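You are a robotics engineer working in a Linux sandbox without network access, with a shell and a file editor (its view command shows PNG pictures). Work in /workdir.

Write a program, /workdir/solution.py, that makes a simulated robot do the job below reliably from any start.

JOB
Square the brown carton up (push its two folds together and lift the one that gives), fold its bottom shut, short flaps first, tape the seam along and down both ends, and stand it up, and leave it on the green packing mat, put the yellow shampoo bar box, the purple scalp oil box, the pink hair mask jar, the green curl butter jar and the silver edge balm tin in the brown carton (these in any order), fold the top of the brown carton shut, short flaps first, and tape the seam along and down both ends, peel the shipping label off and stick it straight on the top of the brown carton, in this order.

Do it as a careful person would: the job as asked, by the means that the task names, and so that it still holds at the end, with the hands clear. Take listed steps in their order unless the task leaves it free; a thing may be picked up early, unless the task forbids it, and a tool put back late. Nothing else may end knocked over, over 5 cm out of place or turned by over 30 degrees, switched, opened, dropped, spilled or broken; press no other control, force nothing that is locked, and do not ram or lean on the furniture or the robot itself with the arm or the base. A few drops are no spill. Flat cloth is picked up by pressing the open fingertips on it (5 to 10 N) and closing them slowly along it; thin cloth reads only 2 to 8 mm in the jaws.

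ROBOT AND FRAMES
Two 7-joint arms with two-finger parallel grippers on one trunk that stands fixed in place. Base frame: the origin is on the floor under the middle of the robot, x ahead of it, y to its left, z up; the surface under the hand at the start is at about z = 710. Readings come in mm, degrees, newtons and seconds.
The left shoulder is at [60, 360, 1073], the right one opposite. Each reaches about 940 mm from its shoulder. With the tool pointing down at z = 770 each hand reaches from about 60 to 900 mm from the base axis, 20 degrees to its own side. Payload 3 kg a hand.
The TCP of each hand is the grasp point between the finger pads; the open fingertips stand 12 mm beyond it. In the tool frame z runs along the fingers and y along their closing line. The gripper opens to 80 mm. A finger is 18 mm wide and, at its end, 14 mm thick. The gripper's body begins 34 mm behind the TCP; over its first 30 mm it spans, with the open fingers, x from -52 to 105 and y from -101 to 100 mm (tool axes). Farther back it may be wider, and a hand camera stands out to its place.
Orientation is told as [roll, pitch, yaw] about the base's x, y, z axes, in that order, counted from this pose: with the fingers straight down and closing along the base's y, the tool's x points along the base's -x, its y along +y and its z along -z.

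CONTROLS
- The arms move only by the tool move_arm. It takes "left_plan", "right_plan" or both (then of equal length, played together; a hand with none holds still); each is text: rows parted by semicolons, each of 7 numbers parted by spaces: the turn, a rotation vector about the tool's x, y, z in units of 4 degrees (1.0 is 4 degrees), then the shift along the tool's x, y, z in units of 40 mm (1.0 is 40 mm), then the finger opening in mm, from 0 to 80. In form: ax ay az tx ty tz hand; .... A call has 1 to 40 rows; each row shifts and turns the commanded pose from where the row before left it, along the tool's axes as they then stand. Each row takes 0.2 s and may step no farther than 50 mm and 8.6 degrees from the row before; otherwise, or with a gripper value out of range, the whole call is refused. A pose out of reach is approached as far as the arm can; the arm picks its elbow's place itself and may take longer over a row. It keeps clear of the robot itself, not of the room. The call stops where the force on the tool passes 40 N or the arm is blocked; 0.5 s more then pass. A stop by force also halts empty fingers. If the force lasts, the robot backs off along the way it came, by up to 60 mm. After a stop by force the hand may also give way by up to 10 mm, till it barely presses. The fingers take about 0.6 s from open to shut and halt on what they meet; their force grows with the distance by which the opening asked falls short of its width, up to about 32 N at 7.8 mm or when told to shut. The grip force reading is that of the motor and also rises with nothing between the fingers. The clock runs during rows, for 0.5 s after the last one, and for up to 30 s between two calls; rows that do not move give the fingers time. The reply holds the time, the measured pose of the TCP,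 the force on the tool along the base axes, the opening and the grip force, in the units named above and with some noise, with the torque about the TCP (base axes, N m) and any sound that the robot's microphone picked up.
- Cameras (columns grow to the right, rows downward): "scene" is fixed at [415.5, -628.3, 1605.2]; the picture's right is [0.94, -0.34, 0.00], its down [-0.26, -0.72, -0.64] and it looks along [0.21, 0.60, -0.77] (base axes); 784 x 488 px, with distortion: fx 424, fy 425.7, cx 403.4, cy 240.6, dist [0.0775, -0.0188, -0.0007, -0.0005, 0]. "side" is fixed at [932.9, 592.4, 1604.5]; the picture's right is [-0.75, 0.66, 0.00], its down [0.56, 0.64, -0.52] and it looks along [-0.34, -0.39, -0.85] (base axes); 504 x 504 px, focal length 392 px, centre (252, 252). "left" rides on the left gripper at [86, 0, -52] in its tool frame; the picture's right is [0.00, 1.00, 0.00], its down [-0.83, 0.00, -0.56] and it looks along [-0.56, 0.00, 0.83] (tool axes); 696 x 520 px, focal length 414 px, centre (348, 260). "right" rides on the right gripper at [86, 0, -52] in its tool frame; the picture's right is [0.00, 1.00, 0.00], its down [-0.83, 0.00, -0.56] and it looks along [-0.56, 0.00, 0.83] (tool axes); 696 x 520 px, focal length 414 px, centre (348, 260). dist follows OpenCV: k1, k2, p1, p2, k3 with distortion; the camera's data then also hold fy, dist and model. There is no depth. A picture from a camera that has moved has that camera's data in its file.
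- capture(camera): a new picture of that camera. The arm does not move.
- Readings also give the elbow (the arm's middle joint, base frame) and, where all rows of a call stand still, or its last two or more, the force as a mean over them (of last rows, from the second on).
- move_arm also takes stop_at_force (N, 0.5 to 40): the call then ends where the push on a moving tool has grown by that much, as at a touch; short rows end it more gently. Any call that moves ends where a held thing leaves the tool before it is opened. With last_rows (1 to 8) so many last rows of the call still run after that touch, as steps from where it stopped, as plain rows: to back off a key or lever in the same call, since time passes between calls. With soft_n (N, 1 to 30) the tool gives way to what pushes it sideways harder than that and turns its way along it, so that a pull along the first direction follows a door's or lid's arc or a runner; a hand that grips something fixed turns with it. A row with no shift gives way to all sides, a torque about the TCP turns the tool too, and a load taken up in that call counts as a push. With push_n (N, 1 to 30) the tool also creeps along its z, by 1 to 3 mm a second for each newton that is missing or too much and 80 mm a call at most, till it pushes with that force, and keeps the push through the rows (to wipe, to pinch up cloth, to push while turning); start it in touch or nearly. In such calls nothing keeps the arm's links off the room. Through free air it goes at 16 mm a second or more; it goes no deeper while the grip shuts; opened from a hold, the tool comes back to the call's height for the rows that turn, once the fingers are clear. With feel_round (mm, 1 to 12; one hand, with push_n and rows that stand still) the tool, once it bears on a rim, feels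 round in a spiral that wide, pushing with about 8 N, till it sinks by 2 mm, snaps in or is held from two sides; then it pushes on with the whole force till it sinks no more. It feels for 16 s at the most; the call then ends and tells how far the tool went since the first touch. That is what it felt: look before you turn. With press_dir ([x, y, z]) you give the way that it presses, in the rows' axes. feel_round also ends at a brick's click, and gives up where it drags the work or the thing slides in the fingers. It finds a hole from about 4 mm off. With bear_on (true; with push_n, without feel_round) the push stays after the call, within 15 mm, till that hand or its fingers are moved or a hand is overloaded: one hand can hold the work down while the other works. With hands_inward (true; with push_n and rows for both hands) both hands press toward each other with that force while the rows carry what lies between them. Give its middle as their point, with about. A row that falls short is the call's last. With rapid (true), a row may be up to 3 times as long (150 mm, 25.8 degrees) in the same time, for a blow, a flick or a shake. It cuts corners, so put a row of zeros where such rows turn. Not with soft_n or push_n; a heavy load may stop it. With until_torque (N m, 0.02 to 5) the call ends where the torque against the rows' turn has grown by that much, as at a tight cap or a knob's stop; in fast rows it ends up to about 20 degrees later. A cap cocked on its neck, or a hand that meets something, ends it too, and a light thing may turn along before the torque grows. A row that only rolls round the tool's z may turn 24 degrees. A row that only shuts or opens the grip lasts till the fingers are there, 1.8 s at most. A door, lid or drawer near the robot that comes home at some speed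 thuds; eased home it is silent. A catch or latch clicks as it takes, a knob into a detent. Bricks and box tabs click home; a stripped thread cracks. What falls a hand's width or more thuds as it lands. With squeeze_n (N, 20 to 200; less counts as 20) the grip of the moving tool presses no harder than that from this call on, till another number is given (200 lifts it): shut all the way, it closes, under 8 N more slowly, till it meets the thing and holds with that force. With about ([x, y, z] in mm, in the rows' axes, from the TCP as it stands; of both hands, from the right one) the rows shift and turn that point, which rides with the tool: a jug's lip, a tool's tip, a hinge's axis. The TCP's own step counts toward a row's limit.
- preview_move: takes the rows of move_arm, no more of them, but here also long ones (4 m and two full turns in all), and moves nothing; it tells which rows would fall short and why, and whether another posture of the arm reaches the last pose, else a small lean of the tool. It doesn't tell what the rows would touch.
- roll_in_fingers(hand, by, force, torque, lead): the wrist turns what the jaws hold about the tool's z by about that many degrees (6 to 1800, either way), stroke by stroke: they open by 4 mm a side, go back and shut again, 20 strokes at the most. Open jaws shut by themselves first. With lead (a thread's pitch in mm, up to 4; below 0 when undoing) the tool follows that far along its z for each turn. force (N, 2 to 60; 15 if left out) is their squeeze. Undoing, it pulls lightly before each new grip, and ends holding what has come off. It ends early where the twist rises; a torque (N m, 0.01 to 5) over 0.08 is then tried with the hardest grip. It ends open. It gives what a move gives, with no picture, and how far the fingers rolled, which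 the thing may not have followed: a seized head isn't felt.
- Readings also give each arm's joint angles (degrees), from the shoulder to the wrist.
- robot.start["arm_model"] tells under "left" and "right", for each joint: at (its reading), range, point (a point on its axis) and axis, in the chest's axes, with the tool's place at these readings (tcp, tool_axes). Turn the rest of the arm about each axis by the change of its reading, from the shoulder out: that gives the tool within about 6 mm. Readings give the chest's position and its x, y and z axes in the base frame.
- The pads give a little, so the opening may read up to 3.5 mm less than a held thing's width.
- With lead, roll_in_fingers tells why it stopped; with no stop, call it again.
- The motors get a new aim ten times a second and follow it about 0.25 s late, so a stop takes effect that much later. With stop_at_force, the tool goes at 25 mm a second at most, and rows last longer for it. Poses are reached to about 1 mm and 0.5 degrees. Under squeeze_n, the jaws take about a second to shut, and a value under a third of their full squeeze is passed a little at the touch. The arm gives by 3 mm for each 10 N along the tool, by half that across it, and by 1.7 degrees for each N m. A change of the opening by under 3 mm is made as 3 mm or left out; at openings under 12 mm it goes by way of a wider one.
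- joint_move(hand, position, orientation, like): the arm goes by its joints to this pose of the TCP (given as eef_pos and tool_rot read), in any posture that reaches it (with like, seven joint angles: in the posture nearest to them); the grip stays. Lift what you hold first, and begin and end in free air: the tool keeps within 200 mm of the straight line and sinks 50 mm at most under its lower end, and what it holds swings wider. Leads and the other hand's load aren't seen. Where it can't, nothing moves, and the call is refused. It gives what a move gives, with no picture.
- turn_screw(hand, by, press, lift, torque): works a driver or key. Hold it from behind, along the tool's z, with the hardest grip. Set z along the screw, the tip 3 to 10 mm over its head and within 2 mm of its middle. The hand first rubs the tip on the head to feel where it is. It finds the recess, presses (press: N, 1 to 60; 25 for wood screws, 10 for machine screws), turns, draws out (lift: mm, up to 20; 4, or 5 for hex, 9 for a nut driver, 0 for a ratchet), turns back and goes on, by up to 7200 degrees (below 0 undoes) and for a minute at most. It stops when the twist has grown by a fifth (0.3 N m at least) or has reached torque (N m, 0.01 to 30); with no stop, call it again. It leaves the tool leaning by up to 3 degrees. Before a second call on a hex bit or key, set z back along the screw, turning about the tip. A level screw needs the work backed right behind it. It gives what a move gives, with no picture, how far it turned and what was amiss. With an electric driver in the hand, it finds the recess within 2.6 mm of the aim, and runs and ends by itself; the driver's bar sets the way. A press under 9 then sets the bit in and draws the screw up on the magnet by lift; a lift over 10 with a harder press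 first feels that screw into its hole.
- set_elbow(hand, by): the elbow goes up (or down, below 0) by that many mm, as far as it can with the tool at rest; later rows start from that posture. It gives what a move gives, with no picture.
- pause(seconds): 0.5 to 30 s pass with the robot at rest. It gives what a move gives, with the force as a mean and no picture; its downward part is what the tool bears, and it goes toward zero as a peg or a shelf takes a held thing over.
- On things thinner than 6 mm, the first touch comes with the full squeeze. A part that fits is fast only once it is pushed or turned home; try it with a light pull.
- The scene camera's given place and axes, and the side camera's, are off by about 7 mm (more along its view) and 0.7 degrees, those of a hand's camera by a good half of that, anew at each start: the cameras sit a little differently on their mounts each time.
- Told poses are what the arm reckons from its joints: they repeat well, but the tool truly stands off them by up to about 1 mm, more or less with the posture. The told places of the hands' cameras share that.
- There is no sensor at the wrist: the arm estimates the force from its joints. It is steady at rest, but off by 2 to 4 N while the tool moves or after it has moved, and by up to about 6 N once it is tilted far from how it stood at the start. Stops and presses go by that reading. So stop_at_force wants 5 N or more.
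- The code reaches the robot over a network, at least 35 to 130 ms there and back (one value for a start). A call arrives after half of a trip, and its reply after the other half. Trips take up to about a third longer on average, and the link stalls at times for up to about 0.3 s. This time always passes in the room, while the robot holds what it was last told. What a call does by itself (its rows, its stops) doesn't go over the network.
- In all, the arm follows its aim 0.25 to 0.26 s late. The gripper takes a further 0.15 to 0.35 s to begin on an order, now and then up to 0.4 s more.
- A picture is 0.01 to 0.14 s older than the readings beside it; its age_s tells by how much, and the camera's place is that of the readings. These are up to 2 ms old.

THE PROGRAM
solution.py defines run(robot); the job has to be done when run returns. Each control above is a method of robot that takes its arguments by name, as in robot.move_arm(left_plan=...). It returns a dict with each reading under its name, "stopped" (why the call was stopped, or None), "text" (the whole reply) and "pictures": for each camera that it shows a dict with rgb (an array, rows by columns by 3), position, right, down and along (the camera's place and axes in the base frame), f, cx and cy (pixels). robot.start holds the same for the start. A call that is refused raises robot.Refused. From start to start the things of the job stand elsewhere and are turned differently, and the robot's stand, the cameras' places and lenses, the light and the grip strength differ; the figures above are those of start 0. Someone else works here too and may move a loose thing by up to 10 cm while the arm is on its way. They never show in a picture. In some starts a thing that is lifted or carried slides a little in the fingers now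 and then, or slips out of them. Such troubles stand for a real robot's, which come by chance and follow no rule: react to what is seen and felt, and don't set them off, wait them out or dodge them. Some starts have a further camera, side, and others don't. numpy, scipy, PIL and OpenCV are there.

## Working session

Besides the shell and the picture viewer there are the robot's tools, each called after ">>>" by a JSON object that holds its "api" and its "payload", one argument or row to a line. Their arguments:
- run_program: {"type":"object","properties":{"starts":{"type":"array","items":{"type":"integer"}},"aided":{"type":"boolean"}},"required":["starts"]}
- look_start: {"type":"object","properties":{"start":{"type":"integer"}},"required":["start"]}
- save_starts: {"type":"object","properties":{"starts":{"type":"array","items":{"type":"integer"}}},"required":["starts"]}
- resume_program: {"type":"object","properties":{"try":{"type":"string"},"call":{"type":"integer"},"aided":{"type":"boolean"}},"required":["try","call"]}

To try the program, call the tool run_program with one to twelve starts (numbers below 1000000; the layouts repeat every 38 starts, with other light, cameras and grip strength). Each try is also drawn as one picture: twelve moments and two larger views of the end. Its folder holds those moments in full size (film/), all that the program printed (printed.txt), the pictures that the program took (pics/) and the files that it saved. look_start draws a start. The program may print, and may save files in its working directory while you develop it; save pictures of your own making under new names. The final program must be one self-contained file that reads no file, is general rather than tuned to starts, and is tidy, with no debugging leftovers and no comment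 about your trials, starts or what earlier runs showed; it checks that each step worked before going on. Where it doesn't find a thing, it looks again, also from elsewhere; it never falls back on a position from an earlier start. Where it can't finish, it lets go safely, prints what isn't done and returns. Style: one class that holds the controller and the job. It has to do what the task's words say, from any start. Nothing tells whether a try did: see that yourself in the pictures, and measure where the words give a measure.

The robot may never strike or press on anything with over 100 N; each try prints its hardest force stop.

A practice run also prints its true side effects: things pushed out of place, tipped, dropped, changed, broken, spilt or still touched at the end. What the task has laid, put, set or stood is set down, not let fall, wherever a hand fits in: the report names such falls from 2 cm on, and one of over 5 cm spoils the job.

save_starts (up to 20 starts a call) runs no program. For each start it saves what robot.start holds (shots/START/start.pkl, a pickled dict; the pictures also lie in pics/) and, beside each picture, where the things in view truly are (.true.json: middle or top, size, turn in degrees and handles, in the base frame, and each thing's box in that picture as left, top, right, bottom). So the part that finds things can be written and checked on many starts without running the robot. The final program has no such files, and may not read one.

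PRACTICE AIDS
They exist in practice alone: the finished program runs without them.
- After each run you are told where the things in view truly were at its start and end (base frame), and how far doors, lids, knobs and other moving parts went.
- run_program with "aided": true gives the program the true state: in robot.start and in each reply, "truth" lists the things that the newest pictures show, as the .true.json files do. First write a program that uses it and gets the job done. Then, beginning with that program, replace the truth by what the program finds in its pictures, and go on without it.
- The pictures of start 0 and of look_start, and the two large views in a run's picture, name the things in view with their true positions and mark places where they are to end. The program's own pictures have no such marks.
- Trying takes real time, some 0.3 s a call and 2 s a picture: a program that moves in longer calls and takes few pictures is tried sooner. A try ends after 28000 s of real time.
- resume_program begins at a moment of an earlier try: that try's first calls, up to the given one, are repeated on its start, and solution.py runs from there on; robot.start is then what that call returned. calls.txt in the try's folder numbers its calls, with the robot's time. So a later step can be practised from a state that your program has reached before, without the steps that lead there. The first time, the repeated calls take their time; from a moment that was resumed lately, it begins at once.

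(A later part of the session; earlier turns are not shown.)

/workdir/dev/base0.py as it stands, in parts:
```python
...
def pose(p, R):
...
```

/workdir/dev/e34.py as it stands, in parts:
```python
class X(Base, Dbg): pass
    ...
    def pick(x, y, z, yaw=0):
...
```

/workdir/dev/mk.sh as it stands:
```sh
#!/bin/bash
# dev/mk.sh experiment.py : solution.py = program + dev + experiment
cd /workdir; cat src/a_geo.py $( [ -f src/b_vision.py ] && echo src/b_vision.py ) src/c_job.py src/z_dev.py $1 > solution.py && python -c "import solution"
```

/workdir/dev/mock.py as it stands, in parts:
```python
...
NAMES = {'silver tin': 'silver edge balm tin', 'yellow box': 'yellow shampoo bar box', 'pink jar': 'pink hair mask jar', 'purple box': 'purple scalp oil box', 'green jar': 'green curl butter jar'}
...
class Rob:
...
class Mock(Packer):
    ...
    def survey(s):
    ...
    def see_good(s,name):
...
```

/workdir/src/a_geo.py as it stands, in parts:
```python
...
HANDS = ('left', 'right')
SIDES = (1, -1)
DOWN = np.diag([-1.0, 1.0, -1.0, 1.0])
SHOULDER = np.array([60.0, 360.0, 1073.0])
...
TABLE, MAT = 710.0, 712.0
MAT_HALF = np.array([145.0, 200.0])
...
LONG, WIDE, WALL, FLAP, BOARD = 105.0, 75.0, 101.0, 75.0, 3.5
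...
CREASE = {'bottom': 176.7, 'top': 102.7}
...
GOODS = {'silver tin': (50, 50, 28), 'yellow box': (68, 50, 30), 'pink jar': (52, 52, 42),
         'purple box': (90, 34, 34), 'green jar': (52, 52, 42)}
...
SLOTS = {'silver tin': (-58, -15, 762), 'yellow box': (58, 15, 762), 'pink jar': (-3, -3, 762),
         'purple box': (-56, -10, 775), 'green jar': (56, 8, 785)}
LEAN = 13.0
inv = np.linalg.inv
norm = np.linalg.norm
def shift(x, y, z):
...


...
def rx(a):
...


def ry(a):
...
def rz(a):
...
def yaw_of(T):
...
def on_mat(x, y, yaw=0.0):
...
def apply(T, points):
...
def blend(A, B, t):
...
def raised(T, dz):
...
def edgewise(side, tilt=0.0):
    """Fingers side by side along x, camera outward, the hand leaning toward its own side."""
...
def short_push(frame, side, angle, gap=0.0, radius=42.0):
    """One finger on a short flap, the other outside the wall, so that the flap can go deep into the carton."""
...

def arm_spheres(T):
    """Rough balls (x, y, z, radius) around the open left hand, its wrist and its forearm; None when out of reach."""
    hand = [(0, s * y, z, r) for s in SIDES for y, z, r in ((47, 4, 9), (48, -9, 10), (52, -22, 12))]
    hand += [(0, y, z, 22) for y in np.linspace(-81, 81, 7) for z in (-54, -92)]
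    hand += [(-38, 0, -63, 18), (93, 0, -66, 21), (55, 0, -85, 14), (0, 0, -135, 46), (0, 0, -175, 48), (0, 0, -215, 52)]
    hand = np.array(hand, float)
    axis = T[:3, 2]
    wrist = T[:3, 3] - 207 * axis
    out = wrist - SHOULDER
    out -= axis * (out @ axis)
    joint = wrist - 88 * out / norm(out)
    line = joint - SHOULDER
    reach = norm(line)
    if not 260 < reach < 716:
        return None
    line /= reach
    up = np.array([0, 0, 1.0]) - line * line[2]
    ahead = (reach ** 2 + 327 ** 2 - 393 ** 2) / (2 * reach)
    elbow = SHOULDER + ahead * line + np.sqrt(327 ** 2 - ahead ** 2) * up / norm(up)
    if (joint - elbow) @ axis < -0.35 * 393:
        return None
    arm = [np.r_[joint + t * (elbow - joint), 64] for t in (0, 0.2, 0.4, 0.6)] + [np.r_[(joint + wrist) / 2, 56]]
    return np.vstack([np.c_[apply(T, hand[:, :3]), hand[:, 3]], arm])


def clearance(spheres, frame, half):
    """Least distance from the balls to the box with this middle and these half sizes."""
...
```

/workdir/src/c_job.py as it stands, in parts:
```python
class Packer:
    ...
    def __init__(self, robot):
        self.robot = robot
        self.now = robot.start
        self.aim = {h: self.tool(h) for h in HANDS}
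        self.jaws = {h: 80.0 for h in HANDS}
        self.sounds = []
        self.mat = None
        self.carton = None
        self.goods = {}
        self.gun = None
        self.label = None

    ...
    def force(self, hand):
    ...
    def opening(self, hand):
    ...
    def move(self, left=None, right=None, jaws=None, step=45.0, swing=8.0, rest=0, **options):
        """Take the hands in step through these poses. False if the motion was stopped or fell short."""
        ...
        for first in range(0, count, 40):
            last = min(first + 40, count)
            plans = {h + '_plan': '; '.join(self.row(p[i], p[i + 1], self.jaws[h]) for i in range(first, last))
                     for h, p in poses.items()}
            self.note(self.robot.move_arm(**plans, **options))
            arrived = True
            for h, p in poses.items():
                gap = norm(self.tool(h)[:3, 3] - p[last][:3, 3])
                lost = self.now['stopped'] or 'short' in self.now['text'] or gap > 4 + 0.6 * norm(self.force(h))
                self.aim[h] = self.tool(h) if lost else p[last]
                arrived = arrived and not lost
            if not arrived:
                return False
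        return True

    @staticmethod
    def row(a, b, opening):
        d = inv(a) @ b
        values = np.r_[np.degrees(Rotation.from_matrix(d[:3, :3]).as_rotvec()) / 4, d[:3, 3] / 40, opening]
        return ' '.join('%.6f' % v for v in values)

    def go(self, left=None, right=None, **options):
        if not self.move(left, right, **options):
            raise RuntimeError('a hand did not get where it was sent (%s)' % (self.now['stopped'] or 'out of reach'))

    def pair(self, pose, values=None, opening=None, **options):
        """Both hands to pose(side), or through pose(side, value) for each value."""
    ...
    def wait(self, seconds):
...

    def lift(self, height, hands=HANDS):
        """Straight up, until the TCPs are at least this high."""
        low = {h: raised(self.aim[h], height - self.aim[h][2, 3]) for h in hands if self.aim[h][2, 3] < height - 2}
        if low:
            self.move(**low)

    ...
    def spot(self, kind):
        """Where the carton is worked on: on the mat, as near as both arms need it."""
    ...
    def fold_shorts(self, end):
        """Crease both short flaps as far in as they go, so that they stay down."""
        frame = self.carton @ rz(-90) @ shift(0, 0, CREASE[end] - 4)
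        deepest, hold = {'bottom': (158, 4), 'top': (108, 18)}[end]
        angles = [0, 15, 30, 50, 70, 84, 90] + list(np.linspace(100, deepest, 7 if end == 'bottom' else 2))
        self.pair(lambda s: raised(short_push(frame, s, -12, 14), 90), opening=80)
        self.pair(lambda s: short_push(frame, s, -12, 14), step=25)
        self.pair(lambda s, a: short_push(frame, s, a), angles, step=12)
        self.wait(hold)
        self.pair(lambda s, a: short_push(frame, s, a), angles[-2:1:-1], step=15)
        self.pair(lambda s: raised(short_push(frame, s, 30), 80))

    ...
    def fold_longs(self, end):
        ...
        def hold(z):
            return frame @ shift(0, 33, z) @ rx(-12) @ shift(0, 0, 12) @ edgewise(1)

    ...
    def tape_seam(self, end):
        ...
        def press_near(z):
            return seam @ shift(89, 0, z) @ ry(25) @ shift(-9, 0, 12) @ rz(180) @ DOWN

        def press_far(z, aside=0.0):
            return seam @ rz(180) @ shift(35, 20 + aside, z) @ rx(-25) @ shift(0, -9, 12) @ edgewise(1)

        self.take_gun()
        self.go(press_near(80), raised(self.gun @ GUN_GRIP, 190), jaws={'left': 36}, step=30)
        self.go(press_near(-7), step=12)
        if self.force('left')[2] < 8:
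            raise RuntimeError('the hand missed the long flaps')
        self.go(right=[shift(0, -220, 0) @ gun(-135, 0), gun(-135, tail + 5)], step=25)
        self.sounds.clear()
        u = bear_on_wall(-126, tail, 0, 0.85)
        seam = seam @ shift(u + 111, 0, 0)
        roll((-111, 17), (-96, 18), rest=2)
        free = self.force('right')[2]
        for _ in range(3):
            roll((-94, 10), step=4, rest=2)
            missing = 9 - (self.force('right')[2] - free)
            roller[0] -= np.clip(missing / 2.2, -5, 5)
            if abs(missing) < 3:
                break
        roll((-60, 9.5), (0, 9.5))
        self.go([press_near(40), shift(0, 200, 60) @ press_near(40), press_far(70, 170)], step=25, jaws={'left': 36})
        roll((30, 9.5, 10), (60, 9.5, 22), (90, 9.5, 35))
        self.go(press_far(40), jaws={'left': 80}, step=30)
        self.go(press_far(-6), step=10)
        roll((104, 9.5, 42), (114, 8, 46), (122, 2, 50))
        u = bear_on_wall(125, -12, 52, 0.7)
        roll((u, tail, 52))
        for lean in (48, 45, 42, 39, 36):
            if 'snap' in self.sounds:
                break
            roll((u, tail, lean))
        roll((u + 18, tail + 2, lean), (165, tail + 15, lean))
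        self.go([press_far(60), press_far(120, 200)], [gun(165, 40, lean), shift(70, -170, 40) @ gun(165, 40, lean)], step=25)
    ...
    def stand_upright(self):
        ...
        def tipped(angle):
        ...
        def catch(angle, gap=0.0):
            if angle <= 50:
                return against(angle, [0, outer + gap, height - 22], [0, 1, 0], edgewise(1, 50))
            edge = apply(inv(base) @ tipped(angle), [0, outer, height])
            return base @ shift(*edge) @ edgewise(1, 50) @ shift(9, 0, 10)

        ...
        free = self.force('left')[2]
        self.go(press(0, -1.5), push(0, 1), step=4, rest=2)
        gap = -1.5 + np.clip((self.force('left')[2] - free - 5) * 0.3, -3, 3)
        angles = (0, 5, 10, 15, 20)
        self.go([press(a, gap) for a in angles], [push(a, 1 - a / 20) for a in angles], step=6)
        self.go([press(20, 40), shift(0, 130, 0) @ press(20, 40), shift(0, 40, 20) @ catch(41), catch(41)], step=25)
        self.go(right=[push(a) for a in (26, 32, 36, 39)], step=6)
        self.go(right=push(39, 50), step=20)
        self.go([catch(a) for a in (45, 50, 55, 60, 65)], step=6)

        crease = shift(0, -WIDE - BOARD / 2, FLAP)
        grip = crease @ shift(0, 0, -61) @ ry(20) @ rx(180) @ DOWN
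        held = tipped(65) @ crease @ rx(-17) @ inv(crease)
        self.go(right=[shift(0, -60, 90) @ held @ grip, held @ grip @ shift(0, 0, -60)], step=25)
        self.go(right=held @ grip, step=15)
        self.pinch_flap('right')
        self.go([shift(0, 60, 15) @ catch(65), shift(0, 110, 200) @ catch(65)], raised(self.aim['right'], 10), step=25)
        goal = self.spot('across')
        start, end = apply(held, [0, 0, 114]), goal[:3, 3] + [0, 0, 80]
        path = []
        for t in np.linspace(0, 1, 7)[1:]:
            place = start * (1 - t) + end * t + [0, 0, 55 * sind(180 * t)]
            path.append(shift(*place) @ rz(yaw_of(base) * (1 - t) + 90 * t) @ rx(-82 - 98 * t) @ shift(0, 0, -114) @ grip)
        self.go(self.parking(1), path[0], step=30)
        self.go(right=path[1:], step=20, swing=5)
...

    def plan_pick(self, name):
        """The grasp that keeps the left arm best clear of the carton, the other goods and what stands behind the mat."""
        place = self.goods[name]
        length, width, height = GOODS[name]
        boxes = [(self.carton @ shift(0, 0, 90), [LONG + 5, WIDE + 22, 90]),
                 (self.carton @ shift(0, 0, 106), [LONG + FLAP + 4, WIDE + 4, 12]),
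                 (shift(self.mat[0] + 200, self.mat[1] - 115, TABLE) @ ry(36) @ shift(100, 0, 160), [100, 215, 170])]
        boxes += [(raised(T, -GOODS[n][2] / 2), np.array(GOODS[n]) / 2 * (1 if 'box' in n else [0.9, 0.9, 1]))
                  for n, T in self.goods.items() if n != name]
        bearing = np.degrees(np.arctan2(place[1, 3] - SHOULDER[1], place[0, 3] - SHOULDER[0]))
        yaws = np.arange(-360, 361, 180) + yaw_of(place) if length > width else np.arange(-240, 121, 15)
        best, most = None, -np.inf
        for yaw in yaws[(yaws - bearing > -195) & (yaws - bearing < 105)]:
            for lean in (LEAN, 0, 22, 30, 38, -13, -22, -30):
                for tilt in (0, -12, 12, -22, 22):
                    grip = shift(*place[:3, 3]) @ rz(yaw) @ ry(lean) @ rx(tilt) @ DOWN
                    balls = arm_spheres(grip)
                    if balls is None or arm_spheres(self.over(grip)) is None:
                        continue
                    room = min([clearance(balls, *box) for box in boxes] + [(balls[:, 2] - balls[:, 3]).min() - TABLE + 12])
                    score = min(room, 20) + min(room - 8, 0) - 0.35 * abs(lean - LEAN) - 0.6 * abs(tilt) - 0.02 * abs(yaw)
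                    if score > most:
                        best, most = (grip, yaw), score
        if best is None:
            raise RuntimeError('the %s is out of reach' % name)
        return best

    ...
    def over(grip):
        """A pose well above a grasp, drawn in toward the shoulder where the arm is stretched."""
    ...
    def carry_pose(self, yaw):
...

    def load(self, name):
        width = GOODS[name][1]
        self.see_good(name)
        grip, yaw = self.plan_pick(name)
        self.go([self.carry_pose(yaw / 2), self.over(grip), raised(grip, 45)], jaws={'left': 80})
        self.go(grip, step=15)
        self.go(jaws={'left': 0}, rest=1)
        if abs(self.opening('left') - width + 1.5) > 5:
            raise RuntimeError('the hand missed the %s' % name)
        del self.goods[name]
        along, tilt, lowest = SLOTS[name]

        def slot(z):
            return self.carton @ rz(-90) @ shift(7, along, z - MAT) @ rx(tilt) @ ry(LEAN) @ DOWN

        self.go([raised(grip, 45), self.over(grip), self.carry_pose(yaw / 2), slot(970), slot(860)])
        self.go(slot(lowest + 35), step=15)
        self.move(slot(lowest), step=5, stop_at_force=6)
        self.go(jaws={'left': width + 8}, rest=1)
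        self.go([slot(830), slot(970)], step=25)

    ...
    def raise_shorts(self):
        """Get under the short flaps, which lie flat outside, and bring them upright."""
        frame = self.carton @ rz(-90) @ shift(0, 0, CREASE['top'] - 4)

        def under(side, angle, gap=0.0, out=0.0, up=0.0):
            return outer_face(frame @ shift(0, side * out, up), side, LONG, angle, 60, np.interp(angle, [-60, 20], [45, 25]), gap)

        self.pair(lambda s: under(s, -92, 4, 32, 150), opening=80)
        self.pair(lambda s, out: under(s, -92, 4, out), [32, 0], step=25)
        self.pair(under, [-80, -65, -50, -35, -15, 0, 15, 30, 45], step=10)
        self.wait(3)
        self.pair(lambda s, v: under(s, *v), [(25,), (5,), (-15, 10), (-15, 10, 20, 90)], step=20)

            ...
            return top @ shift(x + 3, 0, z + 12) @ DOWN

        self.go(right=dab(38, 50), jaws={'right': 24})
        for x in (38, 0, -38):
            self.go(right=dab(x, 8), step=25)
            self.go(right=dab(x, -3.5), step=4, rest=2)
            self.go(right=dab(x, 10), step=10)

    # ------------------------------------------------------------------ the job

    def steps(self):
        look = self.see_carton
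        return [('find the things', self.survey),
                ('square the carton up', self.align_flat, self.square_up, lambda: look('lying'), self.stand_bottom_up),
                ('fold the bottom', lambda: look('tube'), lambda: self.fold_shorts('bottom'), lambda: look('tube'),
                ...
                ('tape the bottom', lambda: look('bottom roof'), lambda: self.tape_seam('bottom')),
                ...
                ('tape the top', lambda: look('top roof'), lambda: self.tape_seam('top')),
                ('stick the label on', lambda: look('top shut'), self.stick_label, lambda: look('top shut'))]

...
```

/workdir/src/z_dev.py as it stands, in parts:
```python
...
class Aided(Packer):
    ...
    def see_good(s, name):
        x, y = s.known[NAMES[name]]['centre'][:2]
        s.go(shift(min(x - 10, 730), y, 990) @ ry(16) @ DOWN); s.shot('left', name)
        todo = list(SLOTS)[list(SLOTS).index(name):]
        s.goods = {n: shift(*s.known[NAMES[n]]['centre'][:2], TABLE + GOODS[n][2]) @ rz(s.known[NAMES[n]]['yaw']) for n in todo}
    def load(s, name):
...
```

```bash
cd /workdir && cat dev/mock.py; cat dev/tr.py; cat dev/mont.py; grep -h "^IN\|^LOOK\|^MOVED" runs/061_start0/log.txt | cut -c1-220
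```

```text
"""kinematic mock: python dev/mock.py starts..."""
import sys; sys.path.insert(0,'/workdir/dev')
exec(open('/workdir/src/a_geo.py').read()); exec(open('/workdir/src/c_job.py').read())
import tr, aik, chk
NAMES = {'silver tin': 'silver edge balm tin', 'yellow box': 'yellow shampoo bar box', 'pink jar': 'pink hair mask jar', 'purple box': 'purple scalp oil box', 'green jar': 'green curl butter jar'}
def stack():
    f=sys._getframe(2); n=[]
    while f: n.append((f.f_code.co_name,f.f_lineno)); f=f.f_back
    return [x for x in n if x[0] not in ('move','go','pair','roll','<lambda>','wait','note','lift','move_arm','<genexpr>','<listcomp>','opening','force','moment','step_back','unwind')]
class Rob:
    class Refused(Exception): pass
    def __init__(s,k):
        s.start=tr.start(k); s.T={}; s.rows=[]; s.t=0; s.op={h:80 for h in HANDS}
        for h in HANDS:
            r,p,y=s.start[h+'_tool_rot']; s.T[h]=shift(*s.start[h+'_eef_pos'])@rz(y)@ry(p)@rx(r)@DOWN
    def reply(s):
        d={'text':'','stopped':None,'time_s':s.t}
        for h in HANDS:
            d[h+'_eef_pos']=s.T[h][:3,3].tolist(); d[h+'_tool_rot']=Rotation.from_matrix((s.T[h]@DOWN)[:3,:3]).as_euler('xyz',degrees=True).tolist()
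            d[h+'_force']=[0,0,0]; d[h+'_moment']=[0,0,0]; d[h+'_opening']=s.op[h]; d[h+'_joint angles']=[0]*7
        return d
    def move_arm(s,left_plan=None,right_plan=None,**o):
        P={h:[np.array(r.split(),float) for r in p.split(';')] for h,p in zip(HANDS,(left_plan,right_plan)) if p}
        n={len(p) for p in P.values()}; assert len(n)==1; n=n.pop(); assert n<=40
        st=stack(); tag='%s:%d'%(st[0][0],st[0][1])+('<'+st[1][0] if st[1][0]!='run' else '')
        for i in range(n):
            for h,p in P.items():
                r=p[i]; assert norm(r[:3])*4<=8.6 and norm(r[3:6])*40<=50 and 0<=r[6]<=80,(tag,r)
                D=shift(*r[3:6]*40); D[:3,:3]=Rotation.from_rotvec(np.radians(r[:3]*4)).as_matrix(); s.T[h]=s.T[h]@D; s.op[h]=r[6]
            s.rows.append((tag,dict(s.T),dict(s.op),set(P)))
        s.t+=0.2*n+0.6
        return s.reply()
    def pause(s,seconds): s.t+=seconds; return s.reply()
class Mock(Packer):
    def __init__(s,rob,k): super().__init__(rob); s.tr=tr.things(k); s.first=True; s.n=0
    def opening(s,h):
        n=[x[0] for x in stack()]
        if 'load' in n: return GOODS[s.cur][1]-1.5
        return 22 if 'tape_seam' in n else 3
    def force(s,h):
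        n=stack()[0][0]
        return np.array([0,0,14. if n in('align_flat','tape_seam') else 0])
    def moment(s,h):
        s.n+=1; s.sounds+=['rip']*8+['snap']; f=sys._getframe(1)
        return np.array([0,f.f_locals['torque'] if 'free' in f.f_locals else 0,0.])
    def survey(s):
        d=s.tr; s.mat=np.array(d['green packing mat']['top'][:2]); c=d.get('brown carton')
        if c: s.carton=on_mat(*(np.array(c['centre'][:2])+rz(c['yaw'])[:2,0]*75),c['yaw']+90)
        else: s.carton=on_mat(*s.mat,10)
        t=d['shipping label']; s.label=shift(*t['centre'][:2],785)@rz(t['yaw']+90)
    def see_carton(s,state):
        s.step_back()
        if state!='flat' and state!='lying':
            like=90 if abs(wrap(yaw_of(s.carton),180))>45 else 0
            s.carton=on_mat(*s.carton[:2,3],like+wrap(yaw_of(s.carton)-like,180))
    def see_gun(s):
        t=s.tr.get('red tape gun',{'centre':[s.mat[0]-40,s.mat[1]-295],'yaw':0}); x,y=t['centre'][:2]
        s.go(right=shift(x-70,y,985)@ry(16)@DOWN); s.gun=shift(x,y,739)@rz(t['yaw'])
    def see_label(s):
        t=s.tr['shipping label']; x,y=t['centre'][:2]
        s.go(right=shift(x-10,y,960)@ry(16)@DOWN); s.label=shift(x,y,785)@rz(t['yaw']+90)
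    def see_good(s,name):
        s.cur=name; x,y=s.tr[NAMES[name]]['centre'][:2]
        s.go(shift(min(x-10,730),y,990)@ry(16)@DOWN)
        todo=list(SLOTS)[list(SLOTS).index(name):]
        s.goods={n:shift(*s.tr[NAMES[n]]['centre'][:2],TABLE+GOODS[n][2])@rz(s.tr[NAMES[n]]['yaw']) for n in todo}
def armballs(h,T,op,q):
    return np.vstack([chk.world(T,chk.hand_spheres(op)),chk.arm_spheres(h,aik.rd(h,q))])
def check(k,Mock=Mock):
    rob=Rob(k); m=Mock(rob,k); out=[]
    try: m.run()
    except RuntimeError as e: out.append('ERR %s'%e)
    rows=rob.rows; Q={}
    for h in HANDS:
        idx=[i for i,r in enumerate(rows) if h in r[3]]; qs={}; bad={}; prev=None
        for i in idx:
            A,mg=aik.aik(h,rows[i][1][h],4)
            kk=(np.abs(A[:,0])<110)&(np.abs(A[:,2])<110); A,mg=A[kk],mg[kk]
            if len(A) and prev is not None:
                D=np.abs(A[:,None]-prev[None]); D[:,:,[0,2]]*=0.4; near=D.max(2).min(1)<30
                if near.any(): A,mg=A[near],mg[near]
                else: bad.setdefault(rows[i][0]+' JUMP',0)
            if not len(A): bad[rows[i][0]]=-1; prev=None; continue
            if mg.max()<3: bad.setdefault(rows[i][0],round(mg.max()))
            prev=A[mg>min(mg.max()-1,2)]; qs[i]=A[(np.minimum(mg,15)-0.1*np.abs(A[:,2])-0.05*np.abs(A[:,4])).argmax()]
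        out+=['%s %s=%d'%(h[0],t,v) for t,v in bad.items()]; Q[h]=qs
    cur={}; near={}
    for i,r in enumerate(rows):
        for h in HANDS:
            if i in Q[h]: cur[h]=armballs(h,r[1][h],r[2][h],Q[h][i])
        if len(cur)==2:
            c=chk.ss(cur['left'],cur['right'])
            if c<12: near[r[0]]=min(near.get(r[0],99),c)
    out+=['LR %s=%d'%x for x in near.items()]
    return out,rob.t,m.mat
if __name__=='__main__':
    import collections; agg=collections.OrderedDict()
    for k in map(int,sys.argv[1:]):
        out,t,mat=check(k)
        for o in out: a,_,b=o.partition('='); agg.setdefault(a,[]).append('%d(%s)'%(k,b))
    print('t',t)
    for a,v in agg.items(): print(a,' '.join(v) if len(v)<14 else '%d x: '%len(v)+' '.join(v[:8]))
import json, glob, pickle
def things(s):
    d={}
    for f in glob.glob(f'/workdir/shots/{s}/pics/*.true.json'):
        j=json.load(open(f)); j=j if isinstance(j,list) else j['things']
        for t in j: d.setdefault(t['name'],t)
    return d
def start(s): return pickle.load(open(f'/workdir/shots/{s}/start.pkl','rb'))
import sys
from PIL import Image, ImageDraw
# usage: mont.py out cols scale rot files...
out,cols,scale,rot=sys.argv[1],int(sys.argv[2]),float(sys.argv[3]),int(sys.argv[4])
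ims=[]
for f in sys.argv[5:]:
    im=Image.open(f).convert('RGB')
    if rot: im=im.rotate(rot,expand=True)
    im=im.resize((int(im.width*scale),int(im.height*scale)),Image.LANCZOS)
    ImageDraw.Draw(im).text((4,4),f.split('/')[-1],fill=(0,255,255))
    ims.append(im)
w=max(i.width for i in ims);h=max(i.height for i in ims)
W=Image.new('RGB',(w*cols,h*((len(ims)+cols-1)//cols)))
for i,im in enumerate(ims): W.paste(im,((i%cols)*w,(i//cols)*h))
W.save(out)
LOOK flat [682,48] 5.0 off [0,0] 0 C[675,123,714] y-85 t0 lw=2 rw=2
LOOK flat [643,55] 1.0 off [3,0] 1 C[642,130,714] y-89 t0 lw=2 rw=2
LOOK lying [642,36] 1.0 off [-2,0] 0 C[642,38,714] y-89 t0 lw=88 rw=88
LOOK tube [630,62] 90.0 off [0,2] 0 C[553,67,838] y-90 t90 lw=87 rw=87
LOOK tube [627,56] 95.0 off [-3,-7] 5 C[550,52,838] y-85 t90 lbf=92 lw=87 rbf=91 rw=87
LOOK tube [640,-26] 0.0 off [0,0] 0 C[636,-102,838] y0 t90 lbf=91 lw=87 rbf=89
LOOK bottom roof [639,-26] 0.0 off [0,0] 0 C[635,-102,838] y0 t90 bbf=52 fbf=51 lbf=91 lw=87 rbf=89
LOOK bottom shut [640,-24] 0.0 off [0,2] 0 C[636,-101,838] y0 t90 bbf=90 fbf=90 lbf=91 lw=87 rbf=90
LOOK open [651,-5] 90.0 off [1,0] 0 C[574,-8,764] y90 t90 lw=87 rw=87
LOOK open [648,-6] 91.0 off [-2,0] 1 C[571,-10,764] y91 t90 btf=-11 ftf=-11 lw=87 rw=87
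LOOK wide [644,-6] 88.0 off [-4,0] -3 C[567,-7,764] y88 t90 btf=-11 ftf=-11 ltf=-83 lw=87 rtf=-81 rw=87
MOVED silver edge balm tin [920,211,724] [925,214,725] 4
MOVED silver edge balm tin [640,-68,756] [623,-76,733] 0
IN [('silver tin', '[-71,20,21]', 0)]
LOOK wide [646,-8] 89.0 off [2,-2] 1 C[568,-10,764] y89 t90 btf=-11 ftf=-14 ltf=-82 lw=87 rtf=-81 rw=87
MOVED yellow shampoo bar box [652,54,753] [652,58,734] 0
IN [('silver tin', '[-69,21,21]', 0), ('yellow box', '[66,-5,22]', 0)]
LOOK wide [646,-7] 89.0 off [0,0] 0 C[569,-10,764] y89 t90 btf=-11 ftf=-14 ltf=-82 lw=87 rtf=-81 rw=87
MOVED pink hair mask jar [654,-11,742] [654,-12,737] 0
IN [('silver tin', '[-69,22,21]', 0), ('yellow box', '[66,-5,22]', 0), ('pink jar', '[-5,-8,25]', 0)]
LOOK wide [646,-7] 89.0 off [0,0] 0 C[569,-10,764] y89 t90 btf=-12 ftf=-14 ltf=-82 lw=87 rtf=-81 rw=87
IN [('silver tin', '[-69,23,21]', 0), ('yellow box', '[66,-5,22]', 0), ('pink jar', '[-5,-8,25]', 0), ('purple box', '[-52,-15,45]', 29)]
LOOK wide [646,-7] 89.0 off [0,0] 0 C[569,-10,764] y89 t90 btf=-12 ftf=-14 ltf=-82 lw=87 rtf=-81 rw=87
IN [('silver tin', '[-69,23,21]', 0), ('yellow box', '[66,-5,22]', 0), ('pink jar', '[-5,-8,25]', 0), ('purple box', '[-52,-15,45]', 29), ('green jar', '[61,-7,58]', 0)]
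LOOK wide [646,-7] 89.0 off [0,0] 0 C[569,-10,764] y89 t90 btf=-12 ftf=-14 ltf=-82 lw=87 rtf=-81 rw=87
LOOK open [646,-7] 88.0 off [0,0] -1 C[568,-8,764] y88 t90 btf=-12 ftf=-14 ltf=8 lw=87 rtf=8 rw=87
LOOK open [646,-8] 88.0 off [0,0] 0 C[569,-8,764] y88 t90 btf=-12 ftf=-14 ltf=48 lw=87 rtf=48 rw=87
MOVED yellow shampoo bar box [653,58,734] [574,-20,734] 0
MOVED pink hair mask jar [653,-12,736] [645,-18,736] 0
MOVED silver edge balm tin [621,-76,733] [709,-48,733] 0
LOOK open [640,-25] 0.0 off [0,0] 0 C[644,-102,764] y-180 t90 btf=-9 ftf=-9 ltf=48 rtf=48
MOVED yellow shampoo bar box [574,-19,734] [574,-13,734] 0
MOVED pink hair mask jar [644,-17,736] [645,-10,736] 0
MOVED silver edge balm tin [710,-47,733] [710,-40,733] 0
LOOK top roof [640,-18] 1.0 off [0,8] 1 C[645,-94,764] y-179 t90 btf=51 ftf=53 ltf=89 rtf=89
```

```bash
cd /workdir && cat > dev/pickstat.py <<'E'
import sys; sys.path.insert(0,'/workdir/dev')
import mock; from mock import *
for k in range(38):
    m=Mock(Rob(k),k); m.survey(); m.carton=m.spot('across'); o=[]
    for name in SLOTS:
        todo=list(SLOTS)[list(SLOTS).index(name):]
        m.goods={n:shift(*m.tr[NAMES[n]]['centre'][:2],TABLE+GOODS[n][2])@rz(m.tr[NAMES[n]]['yaw']) for n in todo}
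        g,yaw=m.plan_pick(name)
        e=Rotation.from_matrix((rz(-yaw)@g@DOWN)[:3,:3]).as_euler('xyz',degrees=True)
        if abs(e[1]-13)>1 or abs(e[0])>1: o.append('%s(%d,%d) l%.0f t%.0f'%(name[:3],*m.goods[name][:2,3],e[1],e[0]))
    print(k,m.mat.round(),' | '.join(o))
E
time python dev/pickstat.py
```

```text
0 [660.  55.] sil(920,211) l-30 t22
1 [760. 155.] 
2 [610. 105.] 
3 [610. 105.] 
4 [610. -45.] 
5 [660.  55.] pur(375,311) l30 t0
6 [610.   5.] 
7 [710. 105.] sil(893,416) l22 t0
8 [610. 155.] 
9 [660. 105.] sil(894,503) l22 t-0
10 [610.   5.] 
11 [710. 155.] pin(517,131) l-30 t0
12 [610.   5.] 
13 [610. 105.] 
14 [660.  55.] gre(900,438) l22 t-0
15 [610.  55.] 
16 [660.  55.] pur(861,334) l-13 t0
17 [610.   5.] 
18 [660.  55.] 
19 [610.   5.] 
20 [710. 105.] pur(902,491) l-22 t12
21 [610. -45.] 
22 [610.   5.] yel(849,314) l0 t0
23 [660. 155.] 
24 [610.   5.] 
25 [610.   5.] 
26 [660. 105.] 
27 [660. 155.] pin(468,83) l0 t0
28 [660.  55.] 
29 [660.   5.] 
30 [610. -45.] 
31 [660.  55.] pur(854,385) l-13 t-0
32 [610.   5.] pin(428,-56) l0 t0
33 [610.  55.] 
34 [610.  55.] pur(834,363) l0 t0
35 [610.   5.] 
36 [610. 105.] 
37 [660.   5.] 
real	0m31.126s
user	0m29.479s
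sys	0m0.381s
```

```bash
cd /workdir && python - <<'E'
import re
p='src/c_job.py'; s=open(p).read()
def rep(a,b,n=1):
    global s
    assert s.count(a)==n,(a,s.count(a)); s=s.replace(a,b)
# A
rep("gap > 4 + 0.6 * norm(self.force(h))","gap > 12 + 0.6 * norm(self.force(h))")
# B
rep('''    def lift(self, height, hands=HANDS):''','''    def bear_down(self, hand, pose, z, push, step=10):
        """Go to pose(z), then on up or down until the hand presses about this hard. Returns that z."""
        free = self.force(hand)[2]
        self.go(**{hand: pose(z)}, step=step, rest=2)
        for _ in range(3):
            missing = push - (self.force(hand)[2] - free)
            if abs(missing) < 0.25 * push:
                return z
            z -= np.clip(0.3 * missing, -4, 4)
            self.go(**{hand: pose(z)}, step=4, rest=2)
        if self.force(hand)[2] - free < 0.4 * push:
            raise RuntimeError('the %s hand found nothing to press on' % hand)
        return z

    def lift(self, height, hands=HANDS):''')
rep('''        self.go(press_near(-7), step=12)
        if self.force('left')[2] < 8:
            raise RuntimeError('the hand missed the long flaps')
''','''        self.bear_down('left', press_near, -3, 19, step=12)
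''')
rep("        self.go(press_far(-6), step=10)\n","        self.bear_down('left', press_far, -3, 17)\n")
# C
rep("side, LONG, angle, 60, np.interp(angle, [-60, 20], [45, 25]), gap)","side, LONG, angle, 64, np.interp(angle, [-60, 20], [35, 25]), gap)")
rep("under(s, -92, 4, 32, 150)","under(s, -88, 4, 28, 150)")
rep("under(s, -92, 4, out), [32, 0]","under(s, -88, 4, out), [28, 0]")
# D
rep("edgewise(1, 50))\n            edge","edgewise(1, 45))\n            edge")
rep("@ edgewise(1, 50) @ shift(9, 0, 10)","@ edgewise(1, 45) @ shift(9, 0, 10)")
rep("for a in (45, 50, 55, 60, 65)], step=6)","for a in (45, 50, 55, 60)], step=6)")
rep("held = tipped(65) @ crease @ rx(-17) @ inv(crease)","held = tipped(60) @ crease @ rx(-22) @ inv(crease)")
rep("self.go([shift(0, 60, 15) @ catch(65), shift(0, 110, 200) @ catch(65)],","self.go([shift(0, 45, 45) @ catch(60), shift(0, 110, 200) @ catch(60)],")
# E
rep('''        deepest, hold = {'bottom': (158, 4), 'top': (108, 18)}[end]
        angles = [0, 15, 30, 50, 70, 84, 90] + list(np.linspace(100, deepest, 7 if end == 'bottom' else 2))
        self.pair(lambda s: raised(short_push(frame, s, -12, 14), 90), opening=80)
        self.pair(lambda s: short_push(frame, s, -12, 14), step=25)
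        self.pair(lambda s, a: short_push(frame, s, a), angles, step=12)
        self.wait(hold)
        self.pair(lambda s, a: short_push(frame, s, a), angles[-2:1:-1], step=15)
''','''        deepest = {1: 158, -1: 158} if end == 'bottom' else {1: 108, -1: 135}
        angles = [0, 15, 30, 50, 70, 84, 90] + list(np.linspace(100, deepest[-1], 7))
        self.pair(lambda s: raised(short_push(frame, s, -12, 14), 90), opening=80)
        self.pair(lambda s: short_push(frame, s, -12, 14), step=25)
        self.pair(lambda s, a: short_push(frame, s, min(a, deepest[s])), angles, step=12)
        self.wait(4 if end == 'bottom' else 15)
        self.pair(lambda s, a: short_push(frame, s, min(a, deepest[s])), angles[-2:1:-1], step=15)
''')
rep("return frame @ shift(0, 33, z) @ rx(-12)","return frame @ shift(-7, 33, z) @ rx(-12)")
# F
a=s.index("    def plan_pick(self, name):"); b=s.index("    @staticmethod\n    def over(grip):")
s=s[:a]+'''    def room(self, name, grip):
        """How far the left arm in this grasp stays from the carton, the other goods and what stands behind the mat."""
        balls = arm_spheres(grip)
        if balls is None or arm_spheres(self.over(grip)) is None:
            return -np.inf
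        boxes = [(self.carton @ shift(0, 0, 90), [LONG + 5, WIDE + 22, 90]),
                 (self.carton @ shift(0, 0, 106), [LONG + FLAP + 4, WIDE + 4, 12]),
                 (shift(self.mat[0] + 200, self.mat[1] - 115, TABLE) @ ry(36) @ shift(100, 0, 160), [100, 215, 170])]
        boxes += [(raised(T, -GOODS[n][2] / 2), np.array(GOODS[n]) / 2 * (1 if 'box' in n else [0.9, 0.9, 1]))
                  for n, T in self.goods.items() if n != name]
        return min([clearance(balls, *box) for box in boxes] + [(balls[:, 2] - balls[:, 3]).min() - TABLE + 12])

    def plan_pick(self, name, place, leans=(LEAN, 0, 22, 30, 38, -13, -22, -30), tilts=(0, -12, 12, -22, 22)):
        """The score, yaw, lean and tilt of the best grasp: one with room, and like the one that loading needs."""
        length, width, _ = GOODS[name]
        yaws = np.arange(-360, 361, 180) + yaw_of(place) if length > width else np.arange(-240, 121, 15)
        plans = [(-np.inf, 0, LEAN, 0)]
        for yaw, lean, tilt in itertools.product(filter(lambda a: wrist_allows(place, a), yaws), leans, tilts):
            room = self.room(name, grasp(place, yaw, lean, tilt))
            score = min(room, 20) + min(room - 8, 0) - 0.35 * abs(lean - LEAN) - 0.6 * abs(tilt) - 0.02 * abs(yaw)
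            plans.append((score, yaw, lean, tilt))
        return max(plans)

'''+s[b:]
a=s.index("    def load(self, name):"); b=s.index("        along, tilt, lowest = SLOTS[name]")
s=s[:a]+'''    def pick(self, name):
        """Take one of the goods with the left hand and lift it. Returns the yaw, lean and tilt of the grasp."""
        self.see_good(name)
        score, *pose = self.plan_pick(name, self.goods[name])
        if score == -np.inf:
            raise RuntimeError('the %s is out of reach' % name)
        grip = grasp(self.goods[name], *pose)
        self.go([self.carry_pose(pose[0] / 2), self.over(grip), raised(grip, 45)], jaws={'left': 80})
        self.go(grip, step=15)
        self.go(jaws={'left': 0}, rest=1)
        self.go([raised(grip, 45), self.over(grip)])
        if abs(self.opening('left') - GOODS[name][1] + 1.5) > 5:
            raise RuntimeError('the hand missed the %s' % name)
        return pose

    def set_nearer(self, name, yaw, lean, tilt):
        """Put a thing that could only be taken askew down on the mat beside the carton, for a better grasp."""
        def merit(plan):
            place, turned = plan
            return min(self.room(name, grasp(place, turned, lean, tilt)), self.plan_pick(name, place, [LEAN], [0])[0])

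        spots = [shift(self.mat[0] + x, self.mat[1] + 172, MAT + GOODS[name][2]) for x in range(-115, 60, 35)]
        plans = [(p @ rz(yaw + a), yaw + a) for p in spots for a in range(-120, 121, 20) if wrist_allows(p, yaw + a)]
        place, turned = max(plans, key=merit)
        grip = grasp(place, turned, lean, tilt)
        self.go([self.over(grip), raised(grip, 20)])
        self.move(raised(grip, -4), step=5, stop_at_force=6)
        self.go(jaws={'left': 80}, rest=1)
        self.go([raised(grip, 45), self.over(grip), self.carry_pose(turned / 2)])
        self.goods[name] = place

    def load(self, name):
        width = GOODS[name][1]
        yaw, lean, tilt = self.pick(name)
        if abs(lean - LEAN) > 18 or tilt:
            self.set_nearer(name, yaw, lean, tilt)
            yaw = self.pick(name)[0]
        del self.goods[name]
'''+s[b:]
rep("self.go([raised(grip, 45), self.over(grip), self.carry_pose(yaw / 2), slot(970), slot(860)])","self.go([self.carry_pose(yaw / 2), slot(970), slot(860)])")
# final push
rep('''    # ------------------------------------------------------------------ the job
''','''    def push_onto_mat(self):
        """A carton that was drawn over the near edge of the mat, to be within reach, is pushed back."""
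        corners = apply(self.carton, [(-LONG - BOARD, side * (WIDE + BOARD), 0) for side in SIDES])
        if corners[:, 0].min() > self.mat[0] - MAT_HALF[0]:
            return
        goal = on_mat(self.mat[0] - 22, self.carton[1, 3])

        def push(frame, gap=0.0):
            return frame @ shift(-LONG - BOARD - 9 - gap, 0, CREASE['top'] - 12) @ DOWN

        self.go(right=raised(push(self.carton, 15), 90), jaws={'right': 80})
        self.go(right=push(self.carton, 15), step=20)
        self.go(right=[push(blend(self.carton, goal, t)) for t in (0, 0.5, 1)], step=6, swing=2)
        self.go(right=[push(goal, 20), raised(push(goal, 20), 90)], step=20)
        self.carton = goal

    # ------------------------------------------------------------------ the job
''')
rep("self.stick_label, lambda: look('top shut'))]","self.stick_label, lambda: look('top shut')),\n                ('leave the carton on the mat', self.push_onto_mat, lambda: look('top shut'))]")
open(p,'w').write(s)
p='src/a_geo.py'; s=open(p).read()
rep("'purple box': (-56, -10, 775)","'purple box': (-3, -3, 789)")
rep('''def arm_spheres(T):''','''def grasp(place, yaw, lean, tilt):
    return shift(*place[:3, 3]) @ rz(yaw) @ ry(lean) @ rx(tilt) @ DOWN


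def wrist_allows(place, yaw):
    """Whether the left hand can turn to this yaw there."""
    return -195 < yaw - np.degrees(np.arctan2(place[1, 3] - SHOULDER[1], place[0, 3] - SHOULDER[0])) < 105


def arm_spheres(T):''')
open(p,'w').write(s)
p='dev/mock.py'; s=open(p).read()
rep("if 'load' in n:","if 'pick' in n:")
rep("        return np.array([0,0,14. if n in('align_flat','tape_seam') else 0])","        if n=='bear_down': f=sys._getframe(1); return np.array([0,0,f.f_locals['push'] if 'free' in f.f_locals else 0.])\n        return np.array([0,0,14. if n in('align_flat','tape_seam') else 0])")
rep("s.cur=name; x,y=s.tr[NAMES[name]]['centre'][:2]","again=getattr(s,'cur',0)==name; s.cur=name\n        if again: print('restage',name,s.goods[name][:2,3]-s.mat,yaw_of(s.goods[name]),s.plan_pick(name,s.goods[name])); return\n        x,y=s.tr[NAMES[name]]['centre'][:2]")
open(p,'w').write(s)
E
time python dev/mock.py 0 1 7 11 16 20 31 19 28
```

```text
restage silver tin [-115.  172.] -80.0 (np.float64(17.51432987741066), np.int64(75), 13.0, 0)
restage pink jar [ 25. 172.] -100.0 (np.float64(13.372355159962135), np.int64(15), 22, 0)
restage purple box [-115.  172.] -103.0 (np.float64(18.46), np.float64(77.0), 13.0, 0)
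restage purple box [ 25. 172.] -132.0 (np.float64(5.109999999999999), np.float64(-132.0), -22, 0)
restage purple box [-115.  172.] -10.999999999999998 (np.float64(10.68), np.float64(-10.999999999999998), -13, 0)
t 590.0
LR fold_longs:310 0(5) 1(5) 7(5) 11(5) 16(5) 20(5) 31(5) 19(5) 28(5)
LR fold_longs:320 0(5) 1(5) 7(5) 11(5) 16(5) 20(5) 31(5) 19(5) 28(5)
r stick_label:613 JUMP 1(0) 11(0)
r stick_label:621 JUMP 1(0) 7(0) 11(0) 20(0)
r stick_label:616 JUMP 7(0) 20(0)
r tape_seam:412 JUMP 19(0)
real	0m37.860s
user	0m36.565s
sys	0m0.222s
```

```bash
cd /workdir && python - <<'E'
p='src/c_job.py'; s=open(p).read()
def rep(a,b,n=1):
    global s
    assert s.count(a)==n,(a,s.count(a)); s=s.replace(a,b)
rep('''        spots = [shift(self.mat[0] + x, self.mat[1] + 172, MAT + GOODS[name][2]) for x in range(-115, 60, 35)]
        plans = [(p @ rz(yaw + a), yaw + a) for p in spots for a in range(-120, 121, 20) if wrist_allows(p, yaw + a)]
''','''        spots = [(self.mat[0] + x, self.mat[1] + 172, MAT) for x in range(-115, 60, 35)] + self.vacated
        spots = [raised(shift(*p), GOODS[name][2]) for p in spots]
        plans = [(p @ rz(a), a) for p in spots for a in range(-195, 121, 15) if wrist_allows(p, a)]
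''')
rep("self.go([self.over(grip), raised(grip, 20)])","self.go([self.carry_pose((yaw + turned) / 2), self.over(grip), raised(grip, 20)])")
rep("        del self.goods[name]\n","        place = self.goods.pop(name)\n        self.vacated.append((*place[:2, 3], place[2, 3] - GOODS[name][2]))\n")
rep("        self.goods = {}\n","        self.goods = {}\n        self.vacated = []\n")
rep("Put a thing that could only be taken askew down on the mat beside the carton, for a better grasp.","Put a thing that could only be taken askew down on a free spot, for a better grasp.")
open(p,'w').write(s)
p='src/z_dev.py'; s=open(p).read()
rep("x, y = s.known[NAMES[name]]['centre'][:2]\n        s.go(shift(min(x - 10, 730)","x, y = s.goods[name][:2, 3] if name in s.goods else s.known[NAMES[name]]['centre'][:2]\n        s.go(shift(min(x - 10, 730)")
rep("TABLE + GOODS[n][2]) @ rz(s.known[NAMES[n]]['yaw'])","s.known[NAMES[n]]['centre'][2] + GOODS[n][2] / 2) @ rz(s.known[NAMES[n]]['yaw'])")
open(p,'w').write(s)
E
python dev/mock.py 0 11 16 20 31 | cut -c1-150; dev/mk.sh
```

```text
restage silver tin [-115.  172.] -89.99999999999999 (np.float64(17.51432987741066), np.int64(75), 13.0, 0)
restage pink jar [  3. 292.] -119.99999999999999 (np.float64(20.0), np.int64(0), 13.0, 0)
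restage purple box [-236.  128.] -180.0 (np.float64(20.0), np.float64(0.0), 13.0, 0)
restage purple box [-128.  299.] 0.0 (np.float64(20.0), np.float64(0.0), 13.0, 0)
restage purple box [129. 237.] -180.0 (np.float64(20.0), np.float64(0.0), 13.0, 0)
t 624.6
LR fold_longs:311 0(5) 11(5) 16(5) 20(5) 31(5)
LR fold_longs:321 0(5) 11(5) 16(5) 20(5) 31(5)
r stick_label:616 JUMP 11(0)
r stick_label:624 JUMP 11(0) 20(0)
r stick_label:619 JUMP 20(0)
```

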